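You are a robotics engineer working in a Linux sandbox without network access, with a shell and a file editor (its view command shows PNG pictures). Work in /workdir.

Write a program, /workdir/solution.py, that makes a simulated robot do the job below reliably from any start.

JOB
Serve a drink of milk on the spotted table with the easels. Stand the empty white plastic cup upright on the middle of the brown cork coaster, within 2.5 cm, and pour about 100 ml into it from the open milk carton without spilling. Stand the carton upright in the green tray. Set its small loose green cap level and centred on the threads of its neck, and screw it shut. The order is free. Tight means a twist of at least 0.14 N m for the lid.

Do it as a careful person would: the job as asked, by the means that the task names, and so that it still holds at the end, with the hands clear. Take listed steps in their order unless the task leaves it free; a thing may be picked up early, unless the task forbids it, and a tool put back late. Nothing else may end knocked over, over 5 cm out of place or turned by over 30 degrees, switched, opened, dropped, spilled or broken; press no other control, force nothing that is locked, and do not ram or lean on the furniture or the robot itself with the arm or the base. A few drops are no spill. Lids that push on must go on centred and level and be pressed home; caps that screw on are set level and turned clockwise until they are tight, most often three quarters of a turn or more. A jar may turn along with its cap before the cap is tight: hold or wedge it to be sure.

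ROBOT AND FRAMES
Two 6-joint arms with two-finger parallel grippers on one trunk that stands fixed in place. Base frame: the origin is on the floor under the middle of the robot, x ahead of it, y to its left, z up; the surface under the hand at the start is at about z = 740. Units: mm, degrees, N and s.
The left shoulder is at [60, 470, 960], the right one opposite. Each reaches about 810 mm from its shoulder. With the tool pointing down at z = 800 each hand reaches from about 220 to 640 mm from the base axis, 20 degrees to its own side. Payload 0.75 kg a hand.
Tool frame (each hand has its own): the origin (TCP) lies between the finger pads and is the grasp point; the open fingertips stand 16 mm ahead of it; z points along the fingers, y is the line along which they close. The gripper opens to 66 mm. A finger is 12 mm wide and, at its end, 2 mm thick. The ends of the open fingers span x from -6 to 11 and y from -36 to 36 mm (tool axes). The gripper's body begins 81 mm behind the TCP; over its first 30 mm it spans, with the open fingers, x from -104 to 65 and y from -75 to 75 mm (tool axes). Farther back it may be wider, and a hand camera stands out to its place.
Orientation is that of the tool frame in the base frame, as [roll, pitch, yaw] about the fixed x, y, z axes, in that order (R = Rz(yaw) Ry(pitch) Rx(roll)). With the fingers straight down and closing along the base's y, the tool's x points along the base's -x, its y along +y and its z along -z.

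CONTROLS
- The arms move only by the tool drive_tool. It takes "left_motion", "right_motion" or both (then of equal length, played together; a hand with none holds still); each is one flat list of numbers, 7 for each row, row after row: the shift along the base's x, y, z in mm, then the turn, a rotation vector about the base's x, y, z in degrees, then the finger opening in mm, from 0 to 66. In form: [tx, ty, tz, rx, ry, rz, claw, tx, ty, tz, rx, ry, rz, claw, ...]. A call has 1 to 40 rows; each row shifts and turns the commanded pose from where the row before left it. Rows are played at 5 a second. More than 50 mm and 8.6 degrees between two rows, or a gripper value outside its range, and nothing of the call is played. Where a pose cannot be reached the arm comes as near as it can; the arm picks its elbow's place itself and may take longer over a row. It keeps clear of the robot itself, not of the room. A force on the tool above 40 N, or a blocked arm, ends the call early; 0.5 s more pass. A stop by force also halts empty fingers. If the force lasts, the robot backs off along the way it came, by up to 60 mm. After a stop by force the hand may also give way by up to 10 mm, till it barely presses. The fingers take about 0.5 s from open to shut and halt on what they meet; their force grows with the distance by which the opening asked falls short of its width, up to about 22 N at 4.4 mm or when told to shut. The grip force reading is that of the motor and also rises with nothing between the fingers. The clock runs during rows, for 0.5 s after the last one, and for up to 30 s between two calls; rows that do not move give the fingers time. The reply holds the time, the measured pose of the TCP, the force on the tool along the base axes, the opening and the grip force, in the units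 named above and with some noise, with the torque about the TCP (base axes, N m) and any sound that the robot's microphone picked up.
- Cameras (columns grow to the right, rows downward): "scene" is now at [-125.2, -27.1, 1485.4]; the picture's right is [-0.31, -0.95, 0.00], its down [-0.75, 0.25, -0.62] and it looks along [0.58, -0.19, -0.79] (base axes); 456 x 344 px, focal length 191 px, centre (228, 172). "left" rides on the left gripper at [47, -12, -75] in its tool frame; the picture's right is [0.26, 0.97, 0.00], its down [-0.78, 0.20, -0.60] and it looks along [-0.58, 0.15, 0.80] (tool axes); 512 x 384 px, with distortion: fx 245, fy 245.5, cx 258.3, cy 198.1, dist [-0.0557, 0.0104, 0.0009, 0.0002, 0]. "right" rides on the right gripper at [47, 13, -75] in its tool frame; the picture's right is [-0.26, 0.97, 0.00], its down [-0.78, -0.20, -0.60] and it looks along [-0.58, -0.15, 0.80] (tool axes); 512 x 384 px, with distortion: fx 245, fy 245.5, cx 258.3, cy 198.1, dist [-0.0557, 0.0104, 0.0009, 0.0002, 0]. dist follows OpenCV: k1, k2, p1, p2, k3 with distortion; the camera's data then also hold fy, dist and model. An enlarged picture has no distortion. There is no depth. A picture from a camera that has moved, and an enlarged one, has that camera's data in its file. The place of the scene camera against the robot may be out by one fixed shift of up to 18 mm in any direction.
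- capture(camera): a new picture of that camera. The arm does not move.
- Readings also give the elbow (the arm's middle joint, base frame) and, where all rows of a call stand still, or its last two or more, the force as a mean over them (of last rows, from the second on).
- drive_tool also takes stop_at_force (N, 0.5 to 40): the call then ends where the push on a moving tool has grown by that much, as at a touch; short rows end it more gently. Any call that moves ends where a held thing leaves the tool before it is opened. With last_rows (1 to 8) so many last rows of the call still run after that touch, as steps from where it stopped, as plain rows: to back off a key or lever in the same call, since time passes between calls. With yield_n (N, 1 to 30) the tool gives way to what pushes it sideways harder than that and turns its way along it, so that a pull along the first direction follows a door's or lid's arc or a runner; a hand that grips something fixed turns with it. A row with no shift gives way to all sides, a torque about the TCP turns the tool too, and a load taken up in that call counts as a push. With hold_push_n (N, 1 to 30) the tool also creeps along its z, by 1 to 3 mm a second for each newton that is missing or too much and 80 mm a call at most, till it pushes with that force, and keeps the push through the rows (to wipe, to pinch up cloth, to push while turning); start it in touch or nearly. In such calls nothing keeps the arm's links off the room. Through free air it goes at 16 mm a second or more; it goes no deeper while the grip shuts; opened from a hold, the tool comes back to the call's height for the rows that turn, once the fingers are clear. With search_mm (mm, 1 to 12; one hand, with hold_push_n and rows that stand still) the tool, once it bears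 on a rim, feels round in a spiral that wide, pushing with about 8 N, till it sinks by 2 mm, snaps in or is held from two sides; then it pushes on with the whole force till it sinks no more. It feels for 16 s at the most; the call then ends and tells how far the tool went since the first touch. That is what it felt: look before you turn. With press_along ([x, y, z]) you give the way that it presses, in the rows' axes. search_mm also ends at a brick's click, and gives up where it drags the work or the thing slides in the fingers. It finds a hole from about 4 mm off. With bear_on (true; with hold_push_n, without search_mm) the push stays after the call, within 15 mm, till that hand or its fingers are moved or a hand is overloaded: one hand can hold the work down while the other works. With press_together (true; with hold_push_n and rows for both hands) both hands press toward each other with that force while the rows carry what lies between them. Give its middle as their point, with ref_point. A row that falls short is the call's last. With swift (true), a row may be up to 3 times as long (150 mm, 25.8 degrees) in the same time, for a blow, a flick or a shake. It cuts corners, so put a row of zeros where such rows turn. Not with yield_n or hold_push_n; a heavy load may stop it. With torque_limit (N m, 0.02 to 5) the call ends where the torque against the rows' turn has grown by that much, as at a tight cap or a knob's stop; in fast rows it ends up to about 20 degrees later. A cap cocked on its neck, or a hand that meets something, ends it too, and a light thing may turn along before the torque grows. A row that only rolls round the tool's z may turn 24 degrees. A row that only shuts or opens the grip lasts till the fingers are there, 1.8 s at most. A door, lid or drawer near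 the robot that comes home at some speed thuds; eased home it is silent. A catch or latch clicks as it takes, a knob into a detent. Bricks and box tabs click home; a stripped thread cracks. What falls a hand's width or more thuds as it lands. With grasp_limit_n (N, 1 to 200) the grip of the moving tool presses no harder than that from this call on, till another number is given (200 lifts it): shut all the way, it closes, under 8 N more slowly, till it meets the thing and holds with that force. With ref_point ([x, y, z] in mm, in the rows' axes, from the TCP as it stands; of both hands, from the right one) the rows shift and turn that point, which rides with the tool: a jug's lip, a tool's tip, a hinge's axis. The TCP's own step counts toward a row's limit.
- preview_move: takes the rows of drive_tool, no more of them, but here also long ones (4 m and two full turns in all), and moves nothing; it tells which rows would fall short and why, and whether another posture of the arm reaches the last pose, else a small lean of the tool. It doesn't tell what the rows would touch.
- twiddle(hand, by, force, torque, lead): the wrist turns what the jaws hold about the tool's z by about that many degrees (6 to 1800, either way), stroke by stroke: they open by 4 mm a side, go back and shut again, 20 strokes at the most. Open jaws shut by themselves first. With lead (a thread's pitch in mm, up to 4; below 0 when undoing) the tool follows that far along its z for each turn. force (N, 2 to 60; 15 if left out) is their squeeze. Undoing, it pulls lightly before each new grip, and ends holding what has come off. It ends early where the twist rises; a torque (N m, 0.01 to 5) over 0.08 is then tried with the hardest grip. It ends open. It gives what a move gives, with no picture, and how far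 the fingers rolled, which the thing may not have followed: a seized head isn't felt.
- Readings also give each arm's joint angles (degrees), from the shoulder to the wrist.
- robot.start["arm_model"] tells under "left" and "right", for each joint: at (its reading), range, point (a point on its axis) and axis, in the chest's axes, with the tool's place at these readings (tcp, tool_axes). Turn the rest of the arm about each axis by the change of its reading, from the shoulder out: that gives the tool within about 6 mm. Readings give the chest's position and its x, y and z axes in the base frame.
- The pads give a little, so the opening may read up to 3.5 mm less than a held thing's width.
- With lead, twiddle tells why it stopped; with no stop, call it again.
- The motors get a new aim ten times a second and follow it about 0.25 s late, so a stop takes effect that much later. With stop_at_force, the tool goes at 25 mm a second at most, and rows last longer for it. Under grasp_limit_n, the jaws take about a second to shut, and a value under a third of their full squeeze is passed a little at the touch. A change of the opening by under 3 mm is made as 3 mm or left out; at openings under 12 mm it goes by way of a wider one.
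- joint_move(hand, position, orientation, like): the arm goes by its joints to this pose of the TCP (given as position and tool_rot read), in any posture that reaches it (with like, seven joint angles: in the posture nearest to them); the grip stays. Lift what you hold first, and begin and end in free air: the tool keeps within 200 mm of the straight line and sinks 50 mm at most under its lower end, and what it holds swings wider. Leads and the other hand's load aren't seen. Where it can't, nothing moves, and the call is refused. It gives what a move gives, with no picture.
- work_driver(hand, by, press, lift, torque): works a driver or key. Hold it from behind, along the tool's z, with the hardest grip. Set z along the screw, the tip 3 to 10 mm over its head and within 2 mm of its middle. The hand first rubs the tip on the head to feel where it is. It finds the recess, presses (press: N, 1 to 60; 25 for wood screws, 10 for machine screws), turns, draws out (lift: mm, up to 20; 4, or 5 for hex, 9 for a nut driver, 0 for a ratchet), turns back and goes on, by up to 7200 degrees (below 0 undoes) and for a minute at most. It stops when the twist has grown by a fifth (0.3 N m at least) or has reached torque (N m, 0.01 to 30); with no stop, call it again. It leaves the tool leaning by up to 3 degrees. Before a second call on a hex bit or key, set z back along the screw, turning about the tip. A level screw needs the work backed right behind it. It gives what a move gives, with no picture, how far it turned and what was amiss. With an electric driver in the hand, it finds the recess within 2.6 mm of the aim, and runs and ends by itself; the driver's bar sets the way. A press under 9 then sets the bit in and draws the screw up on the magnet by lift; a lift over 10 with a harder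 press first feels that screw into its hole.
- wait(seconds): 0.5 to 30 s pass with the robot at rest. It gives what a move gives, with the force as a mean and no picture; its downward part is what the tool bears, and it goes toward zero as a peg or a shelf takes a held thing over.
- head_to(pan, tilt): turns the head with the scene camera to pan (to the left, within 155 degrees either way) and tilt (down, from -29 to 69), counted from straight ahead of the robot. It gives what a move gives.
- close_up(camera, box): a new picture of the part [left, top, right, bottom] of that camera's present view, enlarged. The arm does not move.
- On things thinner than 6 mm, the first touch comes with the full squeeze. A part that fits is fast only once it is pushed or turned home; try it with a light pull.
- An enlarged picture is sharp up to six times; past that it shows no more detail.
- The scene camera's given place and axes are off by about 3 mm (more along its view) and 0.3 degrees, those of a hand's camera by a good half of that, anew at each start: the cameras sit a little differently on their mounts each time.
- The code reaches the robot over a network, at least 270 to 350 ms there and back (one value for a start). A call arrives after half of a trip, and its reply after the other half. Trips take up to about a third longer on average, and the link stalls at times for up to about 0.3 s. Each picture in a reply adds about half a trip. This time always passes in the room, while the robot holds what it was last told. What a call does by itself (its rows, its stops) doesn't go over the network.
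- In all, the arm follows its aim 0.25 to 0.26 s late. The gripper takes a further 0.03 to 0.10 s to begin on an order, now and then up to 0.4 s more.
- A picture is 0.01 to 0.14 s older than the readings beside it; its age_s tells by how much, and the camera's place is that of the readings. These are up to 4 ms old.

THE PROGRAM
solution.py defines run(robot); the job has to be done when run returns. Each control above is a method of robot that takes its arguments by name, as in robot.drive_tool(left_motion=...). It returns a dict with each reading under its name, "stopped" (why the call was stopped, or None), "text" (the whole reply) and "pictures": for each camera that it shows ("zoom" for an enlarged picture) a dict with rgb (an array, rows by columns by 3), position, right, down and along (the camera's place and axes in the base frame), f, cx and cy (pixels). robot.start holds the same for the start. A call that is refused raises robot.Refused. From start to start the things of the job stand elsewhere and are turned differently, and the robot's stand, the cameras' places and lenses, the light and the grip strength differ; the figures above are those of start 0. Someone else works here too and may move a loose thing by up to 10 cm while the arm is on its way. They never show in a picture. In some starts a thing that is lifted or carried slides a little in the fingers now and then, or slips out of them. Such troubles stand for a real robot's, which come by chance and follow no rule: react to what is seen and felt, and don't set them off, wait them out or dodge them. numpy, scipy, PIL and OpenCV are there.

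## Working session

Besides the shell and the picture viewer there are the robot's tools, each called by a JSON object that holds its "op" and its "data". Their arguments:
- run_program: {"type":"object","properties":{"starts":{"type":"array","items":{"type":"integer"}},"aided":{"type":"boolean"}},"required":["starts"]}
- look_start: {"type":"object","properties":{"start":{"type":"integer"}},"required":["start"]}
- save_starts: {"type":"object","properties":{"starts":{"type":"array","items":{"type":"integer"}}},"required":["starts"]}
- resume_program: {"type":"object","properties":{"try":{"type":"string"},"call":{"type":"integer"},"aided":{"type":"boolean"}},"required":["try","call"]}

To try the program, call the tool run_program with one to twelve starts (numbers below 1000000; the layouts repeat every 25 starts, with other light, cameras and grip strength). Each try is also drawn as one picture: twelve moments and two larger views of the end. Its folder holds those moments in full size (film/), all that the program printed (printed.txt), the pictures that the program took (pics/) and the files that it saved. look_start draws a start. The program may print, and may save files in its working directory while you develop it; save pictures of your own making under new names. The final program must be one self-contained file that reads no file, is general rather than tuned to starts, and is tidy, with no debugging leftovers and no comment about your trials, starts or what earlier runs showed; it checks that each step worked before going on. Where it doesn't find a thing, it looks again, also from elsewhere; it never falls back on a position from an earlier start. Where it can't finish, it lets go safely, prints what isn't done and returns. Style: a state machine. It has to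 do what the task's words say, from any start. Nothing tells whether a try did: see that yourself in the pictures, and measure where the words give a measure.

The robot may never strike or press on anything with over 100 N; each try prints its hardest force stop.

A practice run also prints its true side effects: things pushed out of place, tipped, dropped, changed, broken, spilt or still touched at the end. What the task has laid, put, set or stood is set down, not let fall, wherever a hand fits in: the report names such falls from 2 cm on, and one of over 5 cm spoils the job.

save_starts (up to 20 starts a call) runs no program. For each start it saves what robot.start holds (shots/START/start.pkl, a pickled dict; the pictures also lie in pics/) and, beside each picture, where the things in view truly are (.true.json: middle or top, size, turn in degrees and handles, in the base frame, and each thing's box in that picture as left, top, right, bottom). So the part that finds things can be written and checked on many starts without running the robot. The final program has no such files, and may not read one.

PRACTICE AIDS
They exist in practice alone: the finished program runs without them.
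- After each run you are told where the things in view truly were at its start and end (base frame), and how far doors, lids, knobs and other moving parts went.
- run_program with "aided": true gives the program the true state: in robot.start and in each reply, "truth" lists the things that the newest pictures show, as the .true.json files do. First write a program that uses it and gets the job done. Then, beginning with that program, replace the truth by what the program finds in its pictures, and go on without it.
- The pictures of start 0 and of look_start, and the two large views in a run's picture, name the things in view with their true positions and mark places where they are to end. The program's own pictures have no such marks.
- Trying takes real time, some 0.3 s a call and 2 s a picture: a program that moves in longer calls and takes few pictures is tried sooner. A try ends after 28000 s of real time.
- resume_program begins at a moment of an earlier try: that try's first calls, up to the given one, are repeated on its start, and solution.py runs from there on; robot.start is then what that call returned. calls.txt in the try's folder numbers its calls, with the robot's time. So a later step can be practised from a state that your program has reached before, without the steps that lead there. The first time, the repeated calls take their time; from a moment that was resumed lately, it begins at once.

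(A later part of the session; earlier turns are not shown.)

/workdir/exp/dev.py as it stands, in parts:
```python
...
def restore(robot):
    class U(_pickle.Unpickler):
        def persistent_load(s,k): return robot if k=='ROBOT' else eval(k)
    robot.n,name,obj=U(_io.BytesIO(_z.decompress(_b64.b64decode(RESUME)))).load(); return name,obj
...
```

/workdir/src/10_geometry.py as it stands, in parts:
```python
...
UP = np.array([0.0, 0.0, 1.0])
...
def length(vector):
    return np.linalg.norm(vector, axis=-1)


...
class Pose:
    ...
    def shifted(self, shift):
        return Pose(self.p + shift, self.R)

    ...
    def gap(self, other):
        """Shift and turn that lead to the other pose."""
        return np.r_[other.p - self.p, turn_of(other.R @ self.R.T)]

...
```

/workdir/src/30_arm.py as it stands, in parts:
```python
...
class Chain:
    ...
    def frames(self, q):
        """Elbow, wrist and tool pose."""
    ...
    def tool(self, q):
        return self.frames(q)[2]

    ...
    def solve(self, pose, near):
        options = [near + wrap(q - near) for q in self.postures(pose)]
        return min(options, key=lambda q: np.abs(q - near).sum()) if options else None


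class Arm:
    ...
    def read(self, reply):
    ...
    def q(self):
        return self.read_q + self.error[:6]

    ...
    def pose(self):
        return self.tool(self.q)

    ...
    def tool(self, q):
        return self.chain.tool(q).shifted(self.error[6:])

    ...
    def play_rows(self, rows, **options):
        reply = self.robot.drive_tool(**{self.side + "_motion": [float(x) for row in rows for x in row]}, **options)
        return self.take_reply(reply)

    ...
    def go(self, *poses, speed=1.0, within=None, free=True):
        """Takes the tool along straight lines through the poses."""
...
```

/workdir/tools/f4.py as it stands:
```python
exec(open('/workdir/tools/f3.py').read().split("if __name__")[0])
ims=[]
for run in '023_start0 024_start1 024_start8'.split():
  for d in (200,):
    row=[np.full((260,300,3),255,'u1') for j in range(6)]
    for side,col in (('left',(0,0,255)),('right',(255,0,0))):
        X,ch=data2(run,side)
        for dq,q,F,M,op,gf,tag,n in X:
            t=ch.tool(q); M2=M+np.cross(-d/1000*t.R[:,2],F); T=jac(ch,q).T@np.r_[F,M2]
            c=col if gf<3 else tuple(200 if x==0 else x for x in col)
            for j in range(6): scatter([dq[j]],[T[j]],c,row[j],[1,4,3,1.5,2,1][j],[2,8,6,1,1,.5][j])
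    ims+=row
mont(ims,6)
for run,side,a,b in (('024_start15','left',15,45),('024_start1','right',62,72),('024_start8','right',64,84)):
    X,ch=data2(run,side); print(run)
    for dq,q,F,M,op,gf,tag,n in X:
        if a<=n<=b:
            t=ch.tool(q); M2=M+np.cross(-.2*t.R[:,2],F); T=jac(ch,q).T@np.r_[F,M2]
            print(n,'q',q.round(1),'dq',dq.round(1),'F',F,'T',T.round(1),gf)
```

View /workdir/view/a.png

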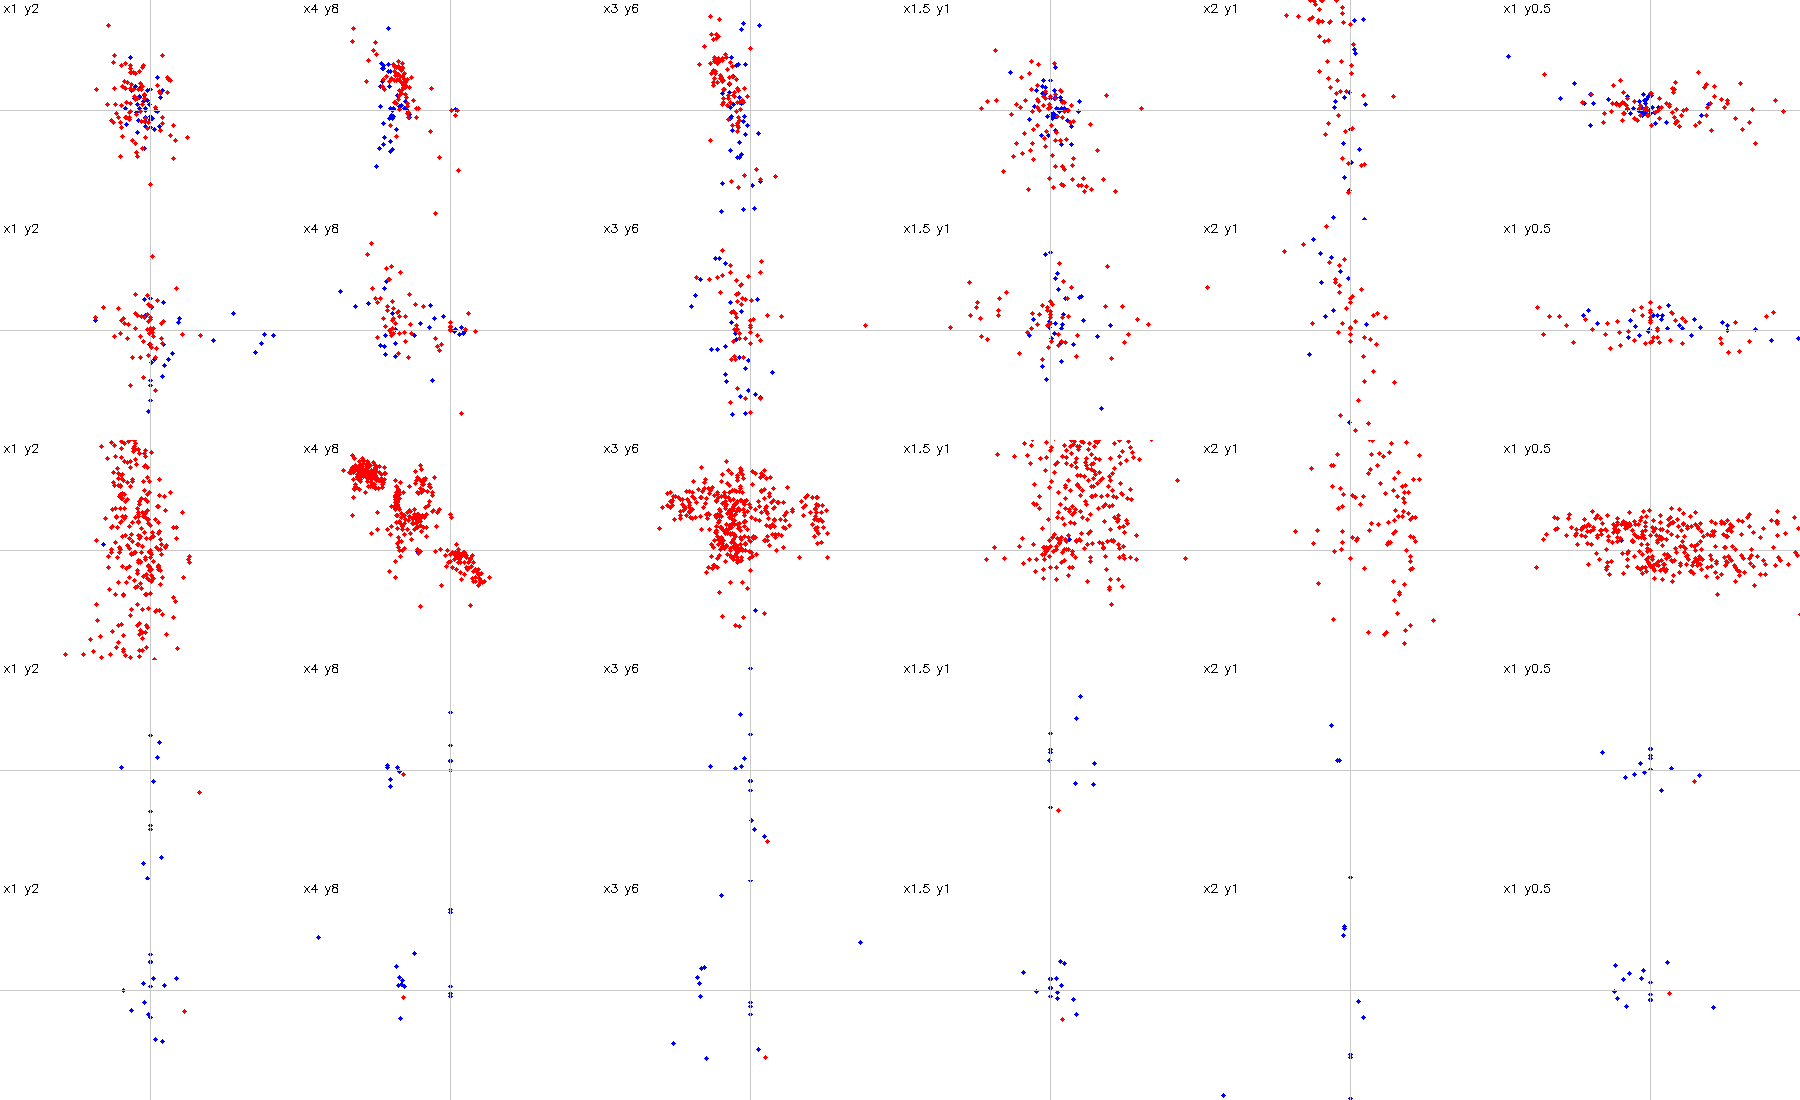

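```bash
cd /workdir && sed -i '1s/.*/exec(open("\/workdir\/tools\/f3.py").read().rsplit("if __name__",1)[0])/' tools/f4.py && python3 tools/f4.py
```

```text
024_start15
16 q [43.2 49.6 45.8 -4.4 35.4 12.9] dq [ 0.1 -1.3 -1.   0.1  0.1 -0.2] F [ 0.6 -0.6 -1.6] T [ 0.1  0.8  0.2  0.  -0.2 -0. ] 0.1
17 q [43.4 49.6 45.8 -4.3 35.5 12.8] dq [-0.  -1.4 -0.9  0.1 -0.1 -0. ] F [-0.4  0.8 -2.2] T [-0.2  1.3  0.8  0.1  0.1  0.1] 0.1
18 q [43.2 49.6 45.6 -4.2 35.4 12.7] dq [ 0.1 -1.4 -1.   0.1  0.2 -0.1] F [ 4.  -1.9 -0.1] T [-0.8  0.8  0.2  0.1  0.3  0.1] 0.1
20 q [43.4 52.1 50.6 -7.4 28.2 16.2] dq [ 0.  -1.3 -1.   0.1 -0.1 -0.1] F [ 0.3  1.3 -0.5] T [-0.7  0.5  0.5  0.1  0.3  0.1] 0.1
21 q [43.4 52.1 50.6 -7.6 28.1 16.3] dq [-0.  -1.3 -1.   0.2 -0.1 -0.2] F [-4.9  5.4 -0.6] T [-0.3 -0.7  0.2 -0.1 -0.5 -0. ] 33.4
22 q [43.4 52.2 46.7 -4.8 34.4 13.3] dq [ 0.  -3.5 -1.5 -0.3  0.3  0.1] F [ 25.4 -23.9  -7. ] T [-0.1  7.5  0.9  0.2  0.4  0.1] 33.6
36 q [43.5 52.4 38.9 -4.1 41.7 12. ] dq [-0.  -4.7  2.2  0.1 -1.7 -0.2] F [ 14.4 -13.5 -12.3] T [-0.1  9.5  3.5  0.2 -0.1  0.1] 32.9
024_start1
63 q [  72.8   43.1   95.6 -130.8   39.8  150.2] dq [-0.  -1.5 -0.3  0.   0.3  0. ] F [-0.6 -2.5 -1.3] T [-0.2  0.5  0.6 -0.   0.3 -0. ] 0.1
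64 q [  72.8   43.    95.7 -130.3   40.3  150.3] dq [-0.  -1.6 -0.3 -0.4 -0.2  0.2] F [ 0.3 -2.8  0.8] T [-0.4 -0.   0.6  0.1 -0.3  0.1] 0.0
66 q [  72.4   46.4   90.1 -127.8   38.9  147.6] dq [-0.1 -1.4 -0.1 -0.7  0.2  0.2] F [ 1.9  3.6 -1.1] T [-0.2  0.5 -0.4  0.1 -0.3  0.1] 0.0
68 q [  70.2   53.    78.9 -126.1   34.6  143. ] dq [ 0.  -1.6  0.1 -1.   0.3  0.8] F [0.3 0.6 0.7] T [-0.  -0.3 -0.1  0.1 -0.2  0.1] 0.8
69 q [  70.2   53.    78.9 -126.3   34.6  143.5] dq [ 0.  -1.6  0.1 -0.5  0.4  0. ] F [ 0.2 -4.1  1.3] T [-0.5 -0.3  0.6 -0.1 -0.3  0. ] 28.1
024_start8
64 q [ 54.4  38.3 105.6  -4.3 -35.2   0.3] dq [-0.  -1.4 -0.1 -0.1 -0.2  0.1] F [ 0.4 -0.6 -1.5] T [-0.2  0.3  0.  -0.1 -0.3 -0.1] 0.0
66 q [ 54.2  38.3 105.3  -4.6 -34.7   0.6] dq [-0.  -1.6 -0.1 -0.6  0.   0.4] F [ 2.9  2.4 -2. ] T [-0.3  1.  -0.2 -0.1  0.3 -0.1] 0.1
68 q [ 54.7  41.4  99.6  -4.4 -31.9   0.9] dq [-0.  -1.6 -0.3  0.1  0.  -0.1] F [ 4.6  5.2 -4.4] T [-0.3  1.3 -1.1 -0.  -0.3 -0. ] 0.0
70 q [ 54.8  47.2  87.9  -5.9 -26.1   2.6] dq [ 0.  -1.3 -0.3 -0.1 -0.4  0. ] F [-3.9 -5.4 -0.2] T [ 0.2  0.2  1.2 -0.1 -0.3 -0.1] 0.0
71 q [ 54.7  47.3  87.9  -6.5 -26.1   2.8] dq [ 0.1 -1.3 -0.3  0.6 -0.4 -0.4] F [-0.2  0.1  0.4] T [ 0.  -0.4 -0.3  0.1 -0.2  0.1] 32.8
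80 q [ 54.7  37.7  88.8 -11.8 -13.7   8.4] dq [ 0.  -2.7  0.7 -0.5 -0.1  0.6] F [ 7.3  9.3 -9. ] T [-0.3  4.9  0.5 -0.1  0.4 -0.1] 33.5
81 q [ 54.7  37.1  90.  -12.6 -13.7   9.6] dq [-0.  -3.   0.3 -0.  -0.1 -0.1] F [  2.7   5.7 -13.9] T [ 0.5  6.3  1.9  0.1 -0.3  0.1] 32.4
82 q [ 54.7  36.1  89.8 -11.7 -13.6   8.4] dq [ 0.  -2.4  0.4 -0.6 -0.2  0.8] F [ 7.6  9.8 -8.4] T [-0.2  4.7  0.3 -0.1  0.4 -0.1] 33.3
83 q [ 10.8  36.2 102.6 -83.1 -71.  -17.4] dq [-0.1 -1.   1.5  2.1  0.9 -3.4] F [-3.1 -0.9 -4.8] T [-0.1  2.2  1.7  0.2 -0.3  0.2] 32.6
84 q [ 10.7  43.9 101.7 -79.7 -70.7 -26.3] dq [ 0.  -0.8  1.6  2.5  0.8 -3.7] F [ 1.5  0.4 -5. ] T [-0.1  2.2  0.6  0.2  0.   0.2] 33.2
```

```bash
cd /workdir && cat tools/r.sh tools/b.sh tools/ed.py; ls runs/024_start15 runs/024_start8 | head -40; ls exp; grep -v "fit\|sight" runs/024_start15/debug.txt | head -30 | cut -c1-200; cat runs/024_start15/printed.txt | tail -20 | cut -c1-250
```

```text
#!/bin/bash
# r.sh checkpoint.pkl files... : build with embedded checkpoint
cp=$1; shift; /workdir/tools/b.sh "$@"
python -c "
import zlib,base64; print('RESUME=',base64.b64encode(zlib.compress(open('$cp','rb').read())))" >> /workdir/solution.py
#!/bin/bash
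cd /workdir; cat src/[0-8]*.py exp/dev.py "$@" > solution.py
python -c "
import runpy; d=runpy.run_path('solution.py'); assert 'run' in d and 'main' in d; print('built')"
python -m pyflakes solution.py 2>/dev/null | grep undefined
def sub(p,a,b,n=1):
    p='/workdir/'+p; s=open(p).read(); assert a in s,(p,a); assert n==0 or s.count(a)==n,(p,a,s.count(a)); open(p,'w').write(s.replace(a,b))
G,C,T,A,RM,M,P,S,J,DV=['src/10_geometry.py','src/20_cameras.py','src/25_things.py','src/30_arm.py','src/40_room.py','src/45_milk.py','src/50_plan.py','src/60_skills.py','src/70_job.py','exp/dev.py']
runs/024_start15:
calls.txt
cp_11_take_carton_by_top.pkl
cp_21_set_carton.pkl
cp_23_recover.pkl
cp_25_survey.pkl
cp_35_set_carton.pkl
cp_37_recover.pkl
cp_39_survey.pkl
cp_46_set_carton.pkl
cp_47_recover.pkl
cp_49_survey.pkl
cp_56_set_carton.pkl
cp_57_recover.pkl
cp_59_survey.pkl
cp_69_set_carton.pkl
cp_70_wind_up.pkl
debug.txt
film
film.png
log.pkl
pics
printed.txt
solution.py

runs/024_start8:
calls.txt
cp_11_take_carton_by_top.pkl
cp_156_stand_carton.pkl
cp_165_take_cap.pkl
cp_166_stand_carton.pkl
cp_176_take_cap.pkl
cp_177_stand_carton.pkl
cp_187_take_cap.pkl
cp_188_stand_carton.pkl
cp_198_take_cap.pkl
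cp_199_stand_carton.pkl
cp_209_take_cap.pkl
cp_210_stand_carton.pkl
cp_220_take_cap.pkl
base.py
dev.py
e1.py
e10.py
e11.py
e2.py
e3.py
e4.py
e5.py
e6.py
e7.py
e8.py
e9.py
vis.py
x.py
[0 0] == begin cpu 1
[1 3]   jump r [-45.3   2.1  91.5  -4.3  88.4 -42.9] -> [-25.4 -28.  112.9   0.   95.1 -25.4]
[2 5]   jump l [52.6 15.8 71.1 -6.  91.7 51.1] -> [ 22.4 -33.1 116.2  -0.   96.8  22.4]
[6 6]   search carton (array([570.8, -30.1, 740. ]), np.float64(0.43))
[7 6]   search cup (array([ 617.1, -174. ,  740. ]), np.float64(0.92))
[8 6]   search tray (array([507.3, 153.8, 740. ]), np.float64(0.49))
[9 6]   search coaster (array([ 511.6, -144.5,  740. ]), np.float64(0.74))
[10 6]   search cap (array([443.9, 273.3, 740. ]), np.float64(0.47))
[11 6]   easel [   0.  576. -520. -220.]
[11 6]   easel [  1. 604.  42. 518.]
[11 6] == take_carton_by_top cpu 4
[11 6]   pick left TOP_GRASPS[7] yaw -38 merit 14 [ 44.4  52.4  50.5 -11.8  25.8  14.6]
[18 48]   go l [569.9 -30.9 957.7] gap [-0.6 -0.6  0.5  0.1 -0.1 -0.2] calls 3 open 65.9 F [ 4.  -1.9 -0.1]
[20 52]   go l [570.3 -31.  905.8] gap [ 0.4 -0.4 -0.6 -0.  -0.1 -0.1] calls 1 open 65.9 F [ 0.3  1.3 -0.5]
[21 54]   grip l (0, 200) 59.8 33.4 moved [-0.1 -0.3  0.2]
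[21 54] == set_carton cpu 25
[21 54]   carry merit 20 [array([569.8, -30.9, 950.8]), array([462.6,  31.2, 950.8]), array([481.7, 153.6, 950.8])]
[23 59]    STOP stopped in row 4 (left hand): the force on the tool passed its limit at 40 N (the readings are from after the stop); the commanded pose is now the measured one
[23 59] !! TROUBLE stopped in row 4 (left hand): the force on the tool passed its limit at 40 N (the readings are from after the stop); the commanded pose is now the measured one
[23 59] == recover cpu 25
[25 62] == survey cpu 25
[29 62]   search tray (array([502.1, 153.9, 740. ]), np.float64(0.5))
[34 62]   search cap (array([443.7, 272.9, 740. ]), np.float64(0.52))
[35 62] == set_carton cpu 25
[35 62]   carry merit 20 [array([568.8, -29.7, 953. ]), array([460.4,  30.8, 951.9]), array([477.2, 153.8, 950.8])]
[37 72]    STOP stopped in row 2 (left hand): the force on the tool passed its limit at 40 N (the readings are from after the stop); the commanded pose is now the measured one
[37 72] !! TROUBLE stopped in row 2 (left hand): the force on the tool passed its limit at 40 N (the readings are from after the stop); the commanded pose is now the measured one
[37 72] == recover cpu 26
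[39 75] == survey cpu 26
[45 75]   search cap (array([443.7, 273. , 740. ]), np.float64(0.52))
set_carton: stopped in row 4 (left hand): the force on the tool passed its limit at 40 N (the readings are from after the stop); the commanded pose is now the measured one
set_carton: stopped in row 2 (left hand): the force on the tool passed its limit at 40 N (the readings are from after the stop); the commanded pose is now the measured one
set_carton: stopped in row 6 (left hand): the force on the tool passed its limit at 40 N (the readings are from after the stop); the commanded pose is now the measured one
set_carton: stopped in row 5 (left hand): the force on the tool passed its limit at 40 N (the readings are from after the stop); the commanded pose is now the measured one
set_carton: stopped in row 6 (left hand): the force on the tool passed its limit at 40 N (the readings are from after the stop); the commanded pose is now the measured one
the left hand could not be freed: no free way for the carton
Not done: the cup is not on the coaster; the cup holds only 0 ml; the carton is not in the tray; the cap is not screwed on
calls 70 t 105.9 cpu 32
```

```bash
cd /workdir && cat > exp/e12.py <<'EOF'
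def jac(ch,q):
    t=ch.tool(q); return np.array([t.gap(ch.tool(q+.01*np.eye(6)[i]))/.01*np.r_[[180/np.pi/1000]*3,1,1,1] for i in range(6)]).T
def main(robot):
    name,job=restore(robot); robot.job=job
    arm=job.left if job.left.load else job.right; ch=arm.chain
    aim=ch.solve(arm.command,arm.read_q)
    def step(d,n=1,rows=1,show=True):
        nonlocal aim
        for i in range(n):
            R=[]
            for k in range(rows):
                aim=aim+np.array(d,float)/rows; p=ch.tool(aim); R.append([*arm.command.gap(p),0]); arm.command=p
            try: arm.play_rows(R+[[0]*7]*2)
            except Stopped:
                aim=arm.read_q.copy(); print('STOP')
            r=robot.last; F=np.array(r[arm.side+'_ft_force']); M=np.array(r[arm.side+'_ft_torque']); q=arm.read_q
            T=jac(ch,q).T@np.r_[F,M+np.cross(-.2*ch.tool(q).R[:,2],F)]
            print(f'q {q[1]:.2f} {q[2]:.2f} {q[4]:.1f} dq {(aim-q)[1]:.2f} {(aim-q)[2]:.2f} {(aim-q)[4]:.2f} T {T[1]:.1f} {T[2]:.1f} {T[4]:.1f} F {np.hypot(*F[:2]):.0f} {F[2]:.1f} z {arm.read_pose.p[2]:.0f}')
    print('elbow up'); step([0,-.3,-.7,0,.7,0],6); step([0,0,-3,0,3,0],2,3)
    print('shoulder up'); step([0,-.5,-.2,0,.5,0],9)
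    print('fast'); step([0,-3,-.5,0,3,0],1,4)
    print('down'); step([0,.6,.2,0,-.6,0],10)
    print('inwards'); step([0,-2,2,0,0,0],5,4)
EOF
tools/r.sh runs/024_start15/cp_21_set_carton.pkl exp/e12.py
```

```text
built
```

{"op": "resume_program", "data": {"try": "024_start15", "call": 21, "aided": true}}

```text
start 15: the program ran to its end; ended at 106 s after 33 calls; force stops 2, the hardest at 40 N; side effects: long life carton is still touched; picture: runs/025_start15/film.png
truly, at the start (base frame, mm): plastic cup middle [620.0, -177.0, 782.0], turned 68.0 degrees; cork coaster back middle [515.0, -148.0, 742.0], turned 164.0 degrees; long life milk carton middle [574.0, -33.0, 842.0], turned 142.0 degrees; finished tray top [508.0, 149.0, 744.0], turned 88.0 degrees; finished work tray middle [508.0, 149.0, 752.0], turned 88.0 degrees; lid middle [450.0, 270.0, 745.0], turned -180.0 degrees; paint palette middle [500.0, -850.0, 745.0], turned -168.0 degrees; pencil sketch middle [515.0, -585.0, 740.0], its own corners [[615.0, -485.0, 740.0], [405.0, -496.0, 740.0], [415.0, -685.0, 740.0], [625.0, -674.0, 740.0]], 100% lying open; flower painting middle [689.0, 328.0, 885.0], turned -90.0 degrees; near table easel board middle [723.0, 278.0, 909.0], turned to 56.2 degrees (shut 20.0, open 80.0)
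truly, at the end (base frame, mm): plastic cup middle [620.0, -177.0, 782.0], turned 68.0 degrees; cork coaster back middle [515.0, -148.0, 742.0], turned 164.0 degrees; long life milk carton middle [562.0, -11.0, 843.0], turned 144.0 degrees; finished tray top [508.0, 149.0, 744.0], turned 88.0 degrees; pencil sketch middle [555.0, -125.0, 740.0], its own corners [[547.0, 57.0, 740.0], [381.0, -72.0, 740.0], [564.0, -307.0, 741.0], [729.0, -178.0, 740.0]], 100% lying open; finished work tray middle [508.0, 149.0, 752.0], turned 88.0 degrees; coloured pencil middle [428.0, -249.0, 744.0], turned -160.0 degrees; near table easel board middle [723.0, 278.0, 909.0], turned to 56.2 degrees (shut 20.0, open 80.0); lid middle [450.0, 270.0, 745.0], turned -180.0 degrees; flower painting middle [689.0, 328.0, 885.0], turned -90.0 degrees; near table easel middle [802.0, 278.0, 760.0], turned -180.0 degrees; pencil sketch middle [515.0, -585.0, 740.0], its own corners [[615.0, -485.0, 740.0], [405.0, -496.0, 740.0], [415.0, -685.0, 740.0], [625.0, -674.0, 740.0]], 100% lying open
truly, parts that move: near table easel board turns from 20 (shut) to 80 (open) degrees: 56.2 at the start, 56.2 to 56.2 on the way, 56.2 at the end
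elbow up
q 52.21 50.34 28.7 dq -1.55 -1.60 0.15 T 0.2 0.3 0.3 F 1 0.1 z 901
q 52.26 49.44 29.8 dq -1.90 -1.40 -0.28 T 2.0 3.2 -0.4 F 24 -7.4 z 905
q 52.26 48.94 30.3 dq -2.20 -1.60 -0.13 T 3.7 2.4 0.2 F 4 -6.6 z 907
q 52.26 47.94 31.4 dq -2.50 -1.30 -0.50 T 3.9 3.4 -0.4 F 16 -9.8 z 912
q 52.26 47.54 31.6 dq -2.80 -1.60 0.02 T 4.6 3.3 -0.3 F 11 -10.3 z 914
q 52.26 46.74 32.5 dq -3.10 -1.50 -0.20 T 5.3 3.2 -0.4 F 7 -11.1 z 918
q 52.36 43.44 35.7 dq -3.20 -1.20 -0.38 T 5.6 3.6 -0.4 F 10 -12.2 z 935
q 52.36 40.46 38.5 dq -3.20 -1.23 -0.23 T 5.3 3.4 -0.4 F 11 -12.1 z 950
shoulder up
q 52.31 39.56 39.4 dq -3.65 -0.52 -0.63 T 5.1 1.8 0.4 F 14 -4.9 z 956
STOP
q 52.26 40.14 39.7 dq 0.00 0.00 0.00 T 1.3 0.2 0.1 F 7 -0.6 z 951
q 52.29 40.34 39.8 dq -0.53 -0.40 0.32 T 3.2 0.7 -0.4 F 10 -4.2 z 949
q 52.36 39.84 40.9 dq -1.10 -0.10 -0.23 T 3.0 3.0 -0.4 F 21 -10.7 z 949
q 52.28 39.86 41.5 dq -1.52 -0.32 -0.38 T 4.8 3.0 -0.5 F 9 -11.1 z 948
q 52.35 39.44 42.0 dq -2.09 -0.10 -0.34 T 5.4 3.3 -0.4 F 9 -12.1 z 950
q 52.31 38.49 43.1 dq -2.55 0.65 -0.98 T 5.5 3.3 -0.4 F 8 -12.3 z 955
q 52.26 38.24 43.2 dq -3.00 0.70 -0.59 T 7.2 3.0 -0.2 F 9 -10.8 z 956
q 52.26 37.44 44.3 dq -3.50 1.30 -1.10 T 7.0 3.5 -0.5 F 0 -13.2 z 960
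fast
STOP
q 52.19 37.14 45.8 dq 0.00 0.00 0.00 T 0.9 0.2 -0.1 F 3 -1.1 z 960
down
q 52.16 38.24 44.7 dq 0.63 -0.90 0.44 T -0.1 -0.1 0.4 F 3 1.6 z 954
q 53.16 37.84 44.9 dq 0.23 -0.30 -0.31 T -0.2 2.2 -0.5 F 35 -8.3 z 944
q 53.25 38.72 43.7 dq 0.73 -0.98 0.24 T -0.5 0.8 0.1 F 13 -1.7 z 940
q 53.36 39.74 42.5 dq 1.23 -1.80 0.93 T -0.3 -0.2 0.4 F 3 1.9 z 934
q 54.26 39.74 42.5 dq 0.93 -1.60 0.25 T 0.3 1.6 0.4 F 17 -3.0 z 923
q 54.93 39.84 41.7 dq 0.86 -1.50 0.53 T -0.0 1.9 -0.3 F 28 -5.3 z 915
q 55.06 40.54 40.7 dq 1.33 -2.00 0.90 T -0.3 -0.2 0.4 F 3 1.6 z 911
q 55.50 40.71 40.3 dq 1.49 -1.97 0.64 T 0.1 0.0 0.4 F 3 0.9 z 904
q 55.76 40.74 39.4 dq 1.83 -1.80 0.95 T -2.3 -0.9 0.6 F 1 5.2 z 903
q 55.76 41.24 38.0 dq 2.43 -2.10 1.75 T -3.7 -1.4 -0.1 F 6 5.3 z 903
inwards
q 55.16 42.24 38.1 dq 1.03 -1.10 1.70 T -0.2 -2.4 -0.5 F 25 3.1 z 903
q 54.26 43.64 38.4 dq -0.07 -0.50 1.42 T 1.5 -1.7 -0.7 F 26 -0.1 z 902
q 52.99 45.76 38.6 dq -0.80 -0.62 1.14 T 4.4 -0.9 -0.7 F 31 -4.1 z 901
q 51.76 47.74 38.7 dq -1.57 -0.60 1.04 T 5.5 -0.5 -0.5 F 33 -5.4 z 902
q 50.88 48.85 39.5 dq -2.70 0.29 0.24 T 7.9 0.4 -0.3 F 36 -8.7 z 902
calls 54 t 106.2 cpu 1
```

```bash
cd /workdir && ls runs/024_start8/cp_[0-9][0-9]_* && python3 - <<'EOF'
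s=open('exp/e12.py').read().split("    print('elbow up')")[0]
s+='''    def cycle(name):
        print(name,'S up');  step([0,-2.5,-.5,0,3,0],3,3)
        print('S down'); step([0,2.5,.5,0,-3,0],2,3)
        print('E up'); step([0,0,-2.5,0,2.5,0],2,3)
        print('E down'); step([0,0,2.5,0,-2.5,0],2,3)
    step([0,-5,-1,0,6,0],1,6)
    cycle('far')
    step([-20,0,0,0,0,0],1,10)
    for i in range(2):
        step([0,-7,-1,0,8,0],1,6,0); step([0,1,10,0,-11,0],1,6,0)
    cycle('mid')
    print('both'); step([0,-3,4,0,-1,0],4,3)
    cycle('near')
'''
open('exp/e13.py','w').write(s)
EOF
tools/r.sh runs/024_start8/cp_72_pour.pkl exp/e13.py || tools/r.sh runs/024_start8/cp_71_pour.pkl exp/e13.py
```

```text
runs/024_start8/cp_11_take_carton_by_top.pkl
runs/024_start8/cp_23_set_carton.pkl
runs/024_start8/cp_32_survey.pkl
runs/024_start8/cp_39_take_cup.pkl
runs/024_start8/cp_47_set_cup.pkl
runs/024_start8/cp_55_survey.pkl
runs/024_start8/cp_61_take_carton.pkl
runs/024_start8/cp_71_pour.pkl
runs/024_start8/cp_73_recover.pkl
runs/024_start8/cp_75_survey.pkl
runs/024_start8/cp_79_pour.pkl
built
builtTraceback (most recent call last):
  File "<string>", line 2, in <module>
    import zlib,base64; print('RESUME=',base64.b64encode(zlib.compress(open('runs/024_start8/cp_72_pour.pkl','rb').read())))
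                                                                       ~~~~^^^^^^^^^^^^^^^^^^^^^^^^^^^^^^^^^^^^^^^
FileNotFoundError: [Errno 2] No such file or directory: 'runs/024_start8/cp_72_pour.pkl'
```

{"op": "resume_program", "data": {"try": "024_start8", "call": 71, "aided": true}}

```text
start 8: the program ran to its end; ended at 222 s after 37 calls; force stops 1, the hardest at 40 N; side effects: finished tray was pushed out of place; sketch was pushed out of place; long life carton is still touched; sketch is still touched; picture: runs/026_start8/film.png
truly, at the start (base frame, mm): plastic cup middle [598.0, -187.0, 782.0], turned 105.0 degrees; cork coaster back middle [377.0, -200.0, 742.0], turned -166.0 degrees; long life milk carton middle [431.0, -77.0, 842.0], turned -134.0 degrees; finished tray top [440.0, 90.0, 744.0], turned -90.0 degrees; finished work tray middle [440.0, 90.0, 752.0], turned -90.0 degrees; lid middle [400.0, 220.0, 745.0], turned 180.0 degrees; paint palette middle [450.0, -900.0, 745.0], turned -168.0 degrees; pencil sketch middle [465.0, -635.0, 740.0], its own corners [[565.0, -535.0, 740.0], [355.0, -546.0, 740.0], [365.0, -736.0, 740.0], [575.0, -725.0, 740.0]], 100% lying open; blank canvas middle [653.0, -532.0, 952.0], turned -90.0 degrees
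truly, at the end (base frame, mm): plastic cup middle [351.0, -263.0, 786.0], turned 115.0 degrees; cork coaster back middle [351.0, -261.0, 742.0], turned -172.0 degrees; long life milk carton middle [478.0, -141.0, 922.0], turned -140.0 degrees; finished tray top [501.0, -79.0, 744.0], turned -97.0 degrees; pencil sketch middle [488.0, -218.0, 788.0], its own corners [[433.0, -207.0, 934.0], [311.0, -172.0, 769.0], [518.0, -359.0, 753.0], [668.0, -229.0, 787.0]], 53% lying open; finished work tray middle [501.0, -79.0, 752.0], turned -97.0 degrees; coloured pencil middle [377.0, -308.0, 744.0], turned -168.0 degrees; lid middle [400.0, 220.0, 745.0], turned 180.0 degrees; far table easel board middle [643.0, -522.0, 909.0], turned to 56.2 degrees (shut 20.0, open 80.0); blank canvas middle [653.0, -532.0, 952.0], turned -90.0 degrees; near table easel board middle [709.0, 223.0, 909.0], turned to 56.3 degrees (shut 20.0, open 80.0)
truly, parts that move: far table easel board turns from 20 (shut) to 80 (open) degrees: 56.2 at the start, 56.2 to 56.2 on the way, 56.2 at the end; near table easel board turns from 20 (shut) to 80 (open) degrees: 56.2 at the start, 56.2 to 56.3 on the way, 56.3 at the end
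0 dq -2.00 -0.26 0.56 T 4.8 1.9 -0.5 F 2 -11.2 z 844
S down
q 44.94 87.11 -17.2 dq 0.12 -0.03 -0.23 T -0.6 -0.8 0.5 F 4 1.9 z 845
q 46.06 87.30 -20.8 dq 1.50 0.28 0.36 T -3.7 -1.7 0.5 F 2 8.8 z 842
E up
q 46.54 85.38 -18.5 dq 1.02 -0.30 0.56 T -3.1 0.8 -0.3 F 13 6.8 z 843
q 47.15 83.09 -15.8 dq 0.41 -0.51 0.36 T -1.6 2.7 -0.3 F 20 3.9 z 843
E down
q 47.14 84.44 -18.4 dq 0.42 0.64 0.54 T -1.1 -2.4 0.2 F 11 1.7 z 842
q 46.84 86.26 -21.4 dq 0.72 1.32 0.96 T -2.9 -4.8 0.3 F 19 5.0 z 843
q 46.36 87.42 -21.7 dq 1.20 0.17 1.26 T -3.0 -3.7 0.1 F 13 5.4 z 841
q 43.70 87.09 -12.4 dq -3.14 -0.51 0.01 T 7.8 3.0 -0.2 F 3 -17.0 z 844
q 41.78 95.56 -23.6 dq -0.22 1.02 0.18 T 0.3 -3.5 0.5 F 19 -1.1 z 842
q 37.52 95.76 -15.5 dq -2.96 -0.18 0.14 T 7.1 2.1 -0.3 F 6 -16.6 z 862
q 35.44 105.06 -26.8 dq 0.12 0.52 0.41 T 1.2 -3.1 0.3 F 17 -3.2 z 858
mid S up
q 34.48 105.12 -23.6 dq -1.42 -0.04 0.17 T 5.3 -0.2 -0.3 F 12 -14.0 z 857
q 33.12 105.12 -20.4 dq -2.56 -0.54 -0.04 T 6.7 2.4 -0.3 F 3 -16.9 z 861
q 30.68 104.46 -17.2 dq -2.62 -0.38 -0.23 T 7.0 3.0 -0.3 F 2 -17.5 z 881
S down
q 30.67 104.42 -19.8 dq -0.12 0.16 -0.64 T 0.3 0.2 0.4 F 2 0.3 z 889
q 32.69 104.87 -22.8 dq 0.36 0.21 -0.63 T -0.7 -0.6 0.5 F 2 2.8 z 875
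E up
q 32.80 103.09 -20.7 dq 0.26 -0.51 -0.19 T -0.6 3.1 -0.4 F 16 0.4 z 879
q 32.95 100.50 -18.2 dq 0.11 -0.42 -0.21 T -0.2 3.5 -0.3 F 18 -0.9 z 887
E down
q 32.94 102.29 -20.4 dq 0.12 0.29 -0.54 T 0.2 -0.5 0.4 F 4 0.6 z 882
q 32.95 104.86 -22.9 dq 0.11 0.22 -0.54 T 0.1 -0.8 0.4 F 5 0.7 z 872
both
q 32.15 108.70 -24.0 dq -2.10 0.38 -0.41 T 5.8 -1.1 0.4 F 18 -14.2 z 859
q 29.34 112.95 -24.9 dq -2.28 0.13 -0.54 T 6.5 -0.7 0.4 F 17 -16.1 z 863
q 26.27 116.72 -25.7 dq -2.21 0.36 -0.70 T 6.3 -0.8 0.5 F 17 -15.7 z 871
q 23.04 120.74 -26.6 dq -1.98 0.34 -0.83 T 6.0 -0.8 0.4 F 16 -15.5 z 879
near S up
q 20.54 120.78 -23.9 dq -1.98 -0.19 -0.47 T 6.1 2.4 -0.3 F 3 -18.2 z 894
q 18.18 120.16 -20.7 dq -2.13 -0.08 -0.74 T 5.8 2.9 -0.4 F 2 -17.6 z 909
q 15.79 119.55 -17.8 dq -2.24 0.03 -0.64 T 6.1 3.3 -0.3 F 2 -18.2 z 926
S down
q 15.74 119.53 -20.2 dq 0.32 0.55 -1.15 T 0.3 -0.2 0.4 F 3 0.7 z 935
q 17.94 120.01 -23.1 dq 0.62 0.57 -1.34 T -0.6 -0.5 0.4 F 1 3.3 z 920
E up
q 18.04 118.46 -21.0 dq 0.52 -0.38 -0.86 T -0.4 3.3 -0.3 F 15 -1.9 z 923
q 18.14 115.94 -19.0 dq 0.42 -0.36 -0.44 T -0.6 3.3 -0.3 F 16 -1.6 z 933
E down
q 18.20 117.54 -20.9 dq 0.35 0.54 -0.96 T 0.4 -0.4 0.4 F 4 0.4 z 927
q 18.22 120.17 -23.4 dq 0.34 0.41 -1.04 T 0.6 -0.5 0.5 F 4 0.1 z 917
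calls 108 t 221.3 cpu 1
```

```bash
cd /workdir && head -8 runs/026_start8/printed.txt; grep -n STOP runs/026_start8/debug.txt | cut -c1-100
```

```text
q 45.64 87.74 -20.5 dq -4.73 -1.15 -0.02 T 9.3 2.1 -0.4 F 11 -21.2 z 843
far S up
q 45.24 87.06 -17.8 dq -6.83 -0.97 0.26 T 14.3 2.8 -0.4 F 19 -32.3 z 844
STOP
q 45.06 87.08 -17.4 dq 0.00 0.00 0.00 T -0.1 -0.8 0.4 F 5 0.7 z 844
q 44.56 86.84 -15.0 dq -2.00 -0.26 0.56 T 4.8 1.9 -0.5 F 2 -11.2 z 844
S down
q 44.94 87.11 -17.2 dq 0.12 -0.03 -0.23 T -0.6 -0.8 0.5 F 4 1.9 z 845
1:[74 155]    STOP stopped in row 2 (right hand): the force on the tool passed its limit at 40 N (th
```

```bash
cd /workdir && ls runs/026_start8/film runs/024_start1/film; head -5 runs/026_start8/calls.txt | cut -c1-200; sed -n 70,76p runs/026_start8/calls.txt | cut -c1-200
```

```text
runs/024_start1/film:
00_0s.png
01_12s.png
02_33s.png
03_61s.png
04_84s.png
05_111s.png
06_138s.png
07_163s.png
08_192s.png
09_241s.png
10_299s.png
11_343s.png

runs/026_start8/film:
00_0s.png
01_20s.png
02_34s.png
03_55s.png
04_71s.png
05_91s.png
06_107s.png
07_134s.png
08_150s.png
09_178s.png
10_199s.png
11_222s.png
1 2.8 s joint_move
2 4.9 s joint_move
3 6.3 s head_to
4 6.6 s capture
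5 7.1 s close_up
70 147.9 s drive_tool
71 149.5 s drive_tool
72 152.0 s drive_tool
73 153.8 s drive_tool
74 154.9 s drive_tool
75 156.8 s drive_tool
76 158.6 s drive_tool
```

View /workdir/runs/026_start8/film.png

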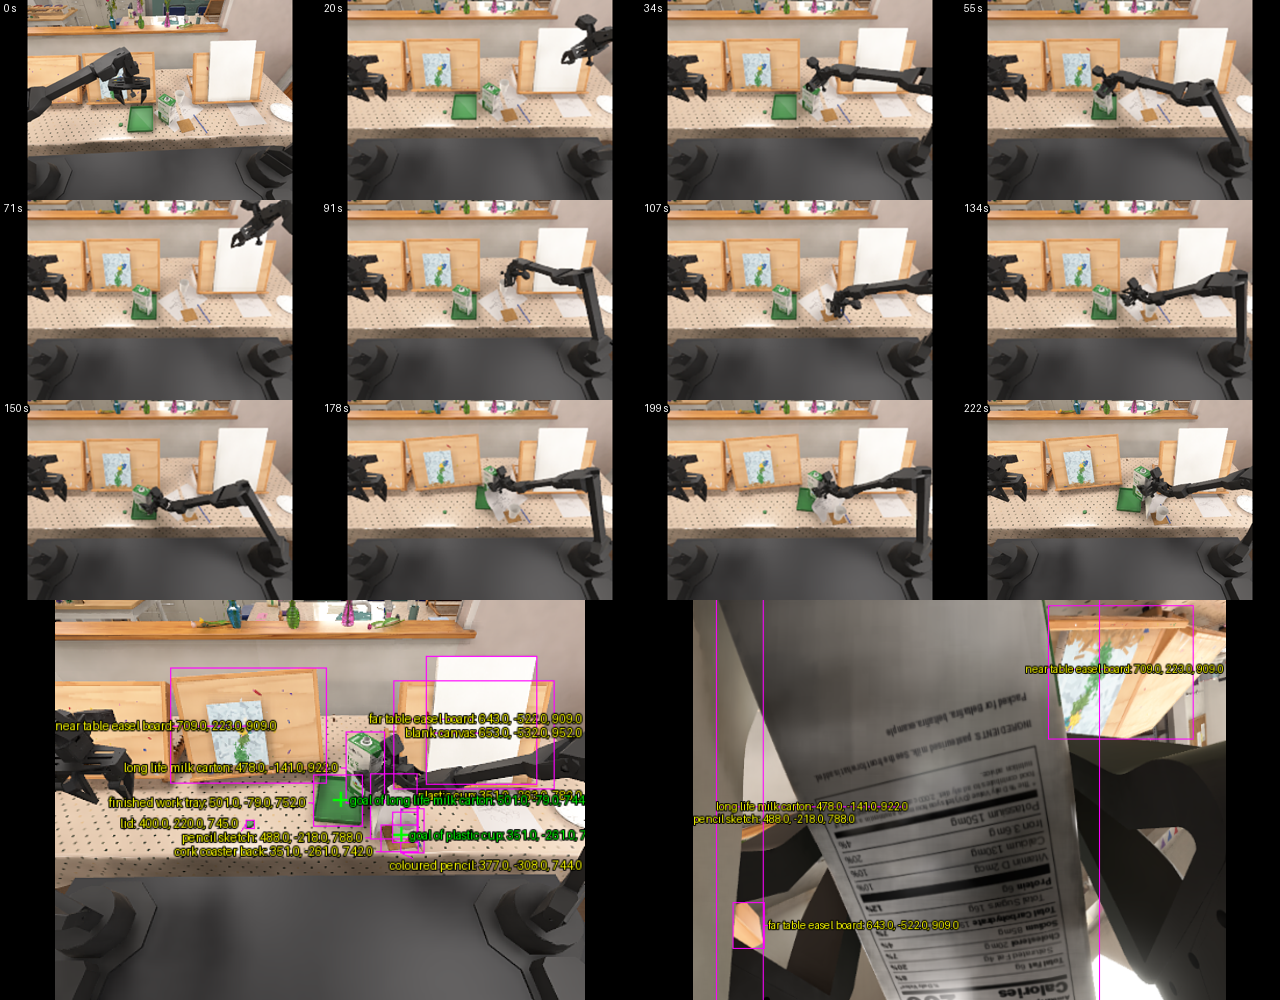

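```bash
cd /workdir && python3 - <<'EOF'
s=open('exp/e12.py').read().split("    print('elbow up')")[0]
s=s.replace("    aim=ch.solve","    arm.go(arm.pose.shifted(66*UP),speed=.4)\n    aim=ch.solve").replace("z {arm.read_pose.p[2]:.0f}')","z {arm.read_pose.p[2]:.0f} wr {length((ch.frames(q)[1]-ch.shoulder)[:2]):.0f}')")
s+='''    step([0,-8,4,0,-6,0],1,8)
    for i in range(7):
        print('up'); step([0,-2.5,-.4,0,2.9,0],2,3)
        print('out'); step([0,8,-4.5,0,-3.5,0],1,6)
'''
open('exp/e13.py','w').write(s)
EOF
tools/r.sh runs/024_start8/cp_79_pour.pkl exp/e13.py
```

```text
built
```

{"op": "resume_program", "data": {"try": "024_start8", "call": 79, "aided": true}}

```text
start 8: the program ran to its end; ended at 208 s after 23 calls; force stops 1, the hardest at 40 N; side effects: long life carton is still touched; picture: runs/027_start8/film.png
truly, at the start (base frame, mm): plastic cup middle [598.0, -187.0, 782.0], turned 105.0 degrees; cork coaster back middle [377.0, -200.0, 742.0], turned -166.0 degrees; long life milk carton middle [431.0, -77.0, 842.0], turned -134.0 degrees; finished tray top [440.0, 90.0, 744.0], turned -90.0 degrees; finished work tray middle [440.0, 90.0, 752.0], turned -90.0 degrees; lid middle [400.0, 220.0, 745.0], turned 180.0 degrees; paint palette middle [450.0, -900.0, 745.0], turned -168.0 degrees; pencil sketch middle [465.0, -635.0, 740.0], its own corners [[565.0, -535.0, 740.0], [355.0, -546.0, 740.0], [365.0, -736.0, 740.0], [575.0, -725.0, 740.0]], 100% lying open; blank canvas middle [653.0, -532.0, 952.0], turned -90.0 degrees
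truly, at the end (base frame, mm): plastic cup middle [376.0, -198.0, 786.0], turned 121.0 degrees; cork coaster back middle [376.0, -199.0, 742.0], turned -164.0 degrees; long life milk carton middle [478.0, 159.0, 995.0], turned -123.0 degrees; finished tray top [440.0, 90.0, 744.0], turned -90.0 degrees; near table easel board middle [673.0, 228.0, 909.0], turned to 56.2 degrees (shut 20.0, open 80.0); flower painting middle [640.0, 278.0, 885.0], turned -90.0 degrees; finished work tray middle [440.0, 90.0, 752.0], turned -90.0 degrees; lid middle [400.0, 220.0, 745.0], turned 180.0 degrees; pencil sketch middle [505.0, -175.0, 740.0], its own corners [[496.0, 6.0, 740.0], [331.0, -123.0, 740.0], [514.0, -357.0, 741.0], [679.0, -228.0, 740.0]], 100% lying open
truly, parts that move: near table easel board turns from 20 (shut) to 80 (open) degrees: 56.2 at the start, 56.2 to 56.2 on the way, 56.2 at the end
q 30.77 92.11 -18.8 dq -3.74 1.43 -1.01 T 7.2 -0.3 0.4 F 22 -11.9 z 974 wr 457
up
q 28.27 92.24 -16.6 dq -3.74 0.90 -0.40 T 7.3 1.5 -0.3 F 13 -14.5 z 994 wr 453
q 25.84 92.19 -13.8 dq -3.82 0.55 -0.24 T 7.4 3.4 -0.3 F 5 -16.3 z 1013 wr 449
out
q 30.85 87.53 -16.3 dq -0.82 0.71 -1.25 T -0.3 3.6 0.4 F 19 -1.9 z 1001 wr 469
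up
q 30.89 87.00 -14.2 dq -3.36 0.84 -0.50 T 5.7 3.7 -0.3 F 3 -13.3 z 998 wr 470
q 29.04 86.56 -11.2 dq -4.02 0.88 -0.60 T 7.8 4.0 -0.3 F 2 -16.8 z 1013 wr 468
out
q 33.90 82.44 -14.8 dq -0.87 0.50 -0.45 T 0.1 3.7 -0.3 F 21 -4.4 z 1002 wr 486
up
q 33.91 81.67 -12.2 dq -3.38 0.87 -0.15 T 5.3 3.6 -0.3 F 5 -12.3 z 999 wr 487
q 33.90 81.34 -9.1 dq -5.88 0.80 -0.31 T 11.3 3.6 -0.3 F 14 -21.1 z 992 wr 488
out
q 36.98 77.16 -12.2 dq -0.96 0.48 -0.80 T -0.4 3.3 0.5 F 20 -1.5 z 999 wr 502
up
q 37.01 76.56 -9.8 dq -3.49 0.68 -0.30 T 5.0 3.3 -0.3 F 5 -11.2 z 995 wr 503
q 36.94 76.16 -6.8 dq -5.92 0.68 -0.36 T 11.9 4.1 -0.3 F 14 -21.7 z 990 wr 504
out
q 40.10 71.86 -9.9 dq -1.07 0.48 -0.80 T -0.3 3.5 0.4 F 22 -2.0 z 996 wr 517
up
q 40.12 71.46 -7.5 dq -3.59 0.48 -0.30 T 5.9 3.6 -0.3 F 4 -12.5 z 991 wr 518
q 40.01 70.84 -4.6 dq -5.99 0.70 -0.27 T 12.5 4.0 -0.3 F 17 -21.9 z 988 wr 519
out
q 43.24 66.53 -7.7 dq -1.22 0.52 -0.68 T -0.5 3.2 0.5 F 23 -1.4 z 994 wr 531
up
q 43.22 65.60 -4.9 dq -3.70 1.04 -0.58 T 6.0 3.8 -0.3 F 6 -12.6 z 992 wr 533
q 43.02 64.99 -1.9 dq -6.00 1.26 -0.63 T 10.4 3.7 -0.3 F 12 -18.0 z 990 wr 534
out
q 46.44 60.76 -5.4 dq -1.42 0.98 -0.70 T -0.4 3.0 -0.1 F 26 -2.8 z 993 wr 545
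up
q 46.30 60.30 -2.6 dq -3.78 1.04 -0.59 T 5.2 3.1 -0.3 F 6 -10.6 z 990 wr 546
q 45.92 59.68 0.0 dq -5.90 1.26 -0.29 T 10.7 4.2 -0.3 F 10 -18.6 z 991 wr 546
out
q 49.41 55.57 -3.1 dq -1.39 0.88 -0.62 T -0.7 2.0 0.5 F 19 -0.3 z 991 wr 556
calls 102 t 207.4 cpu 1
```

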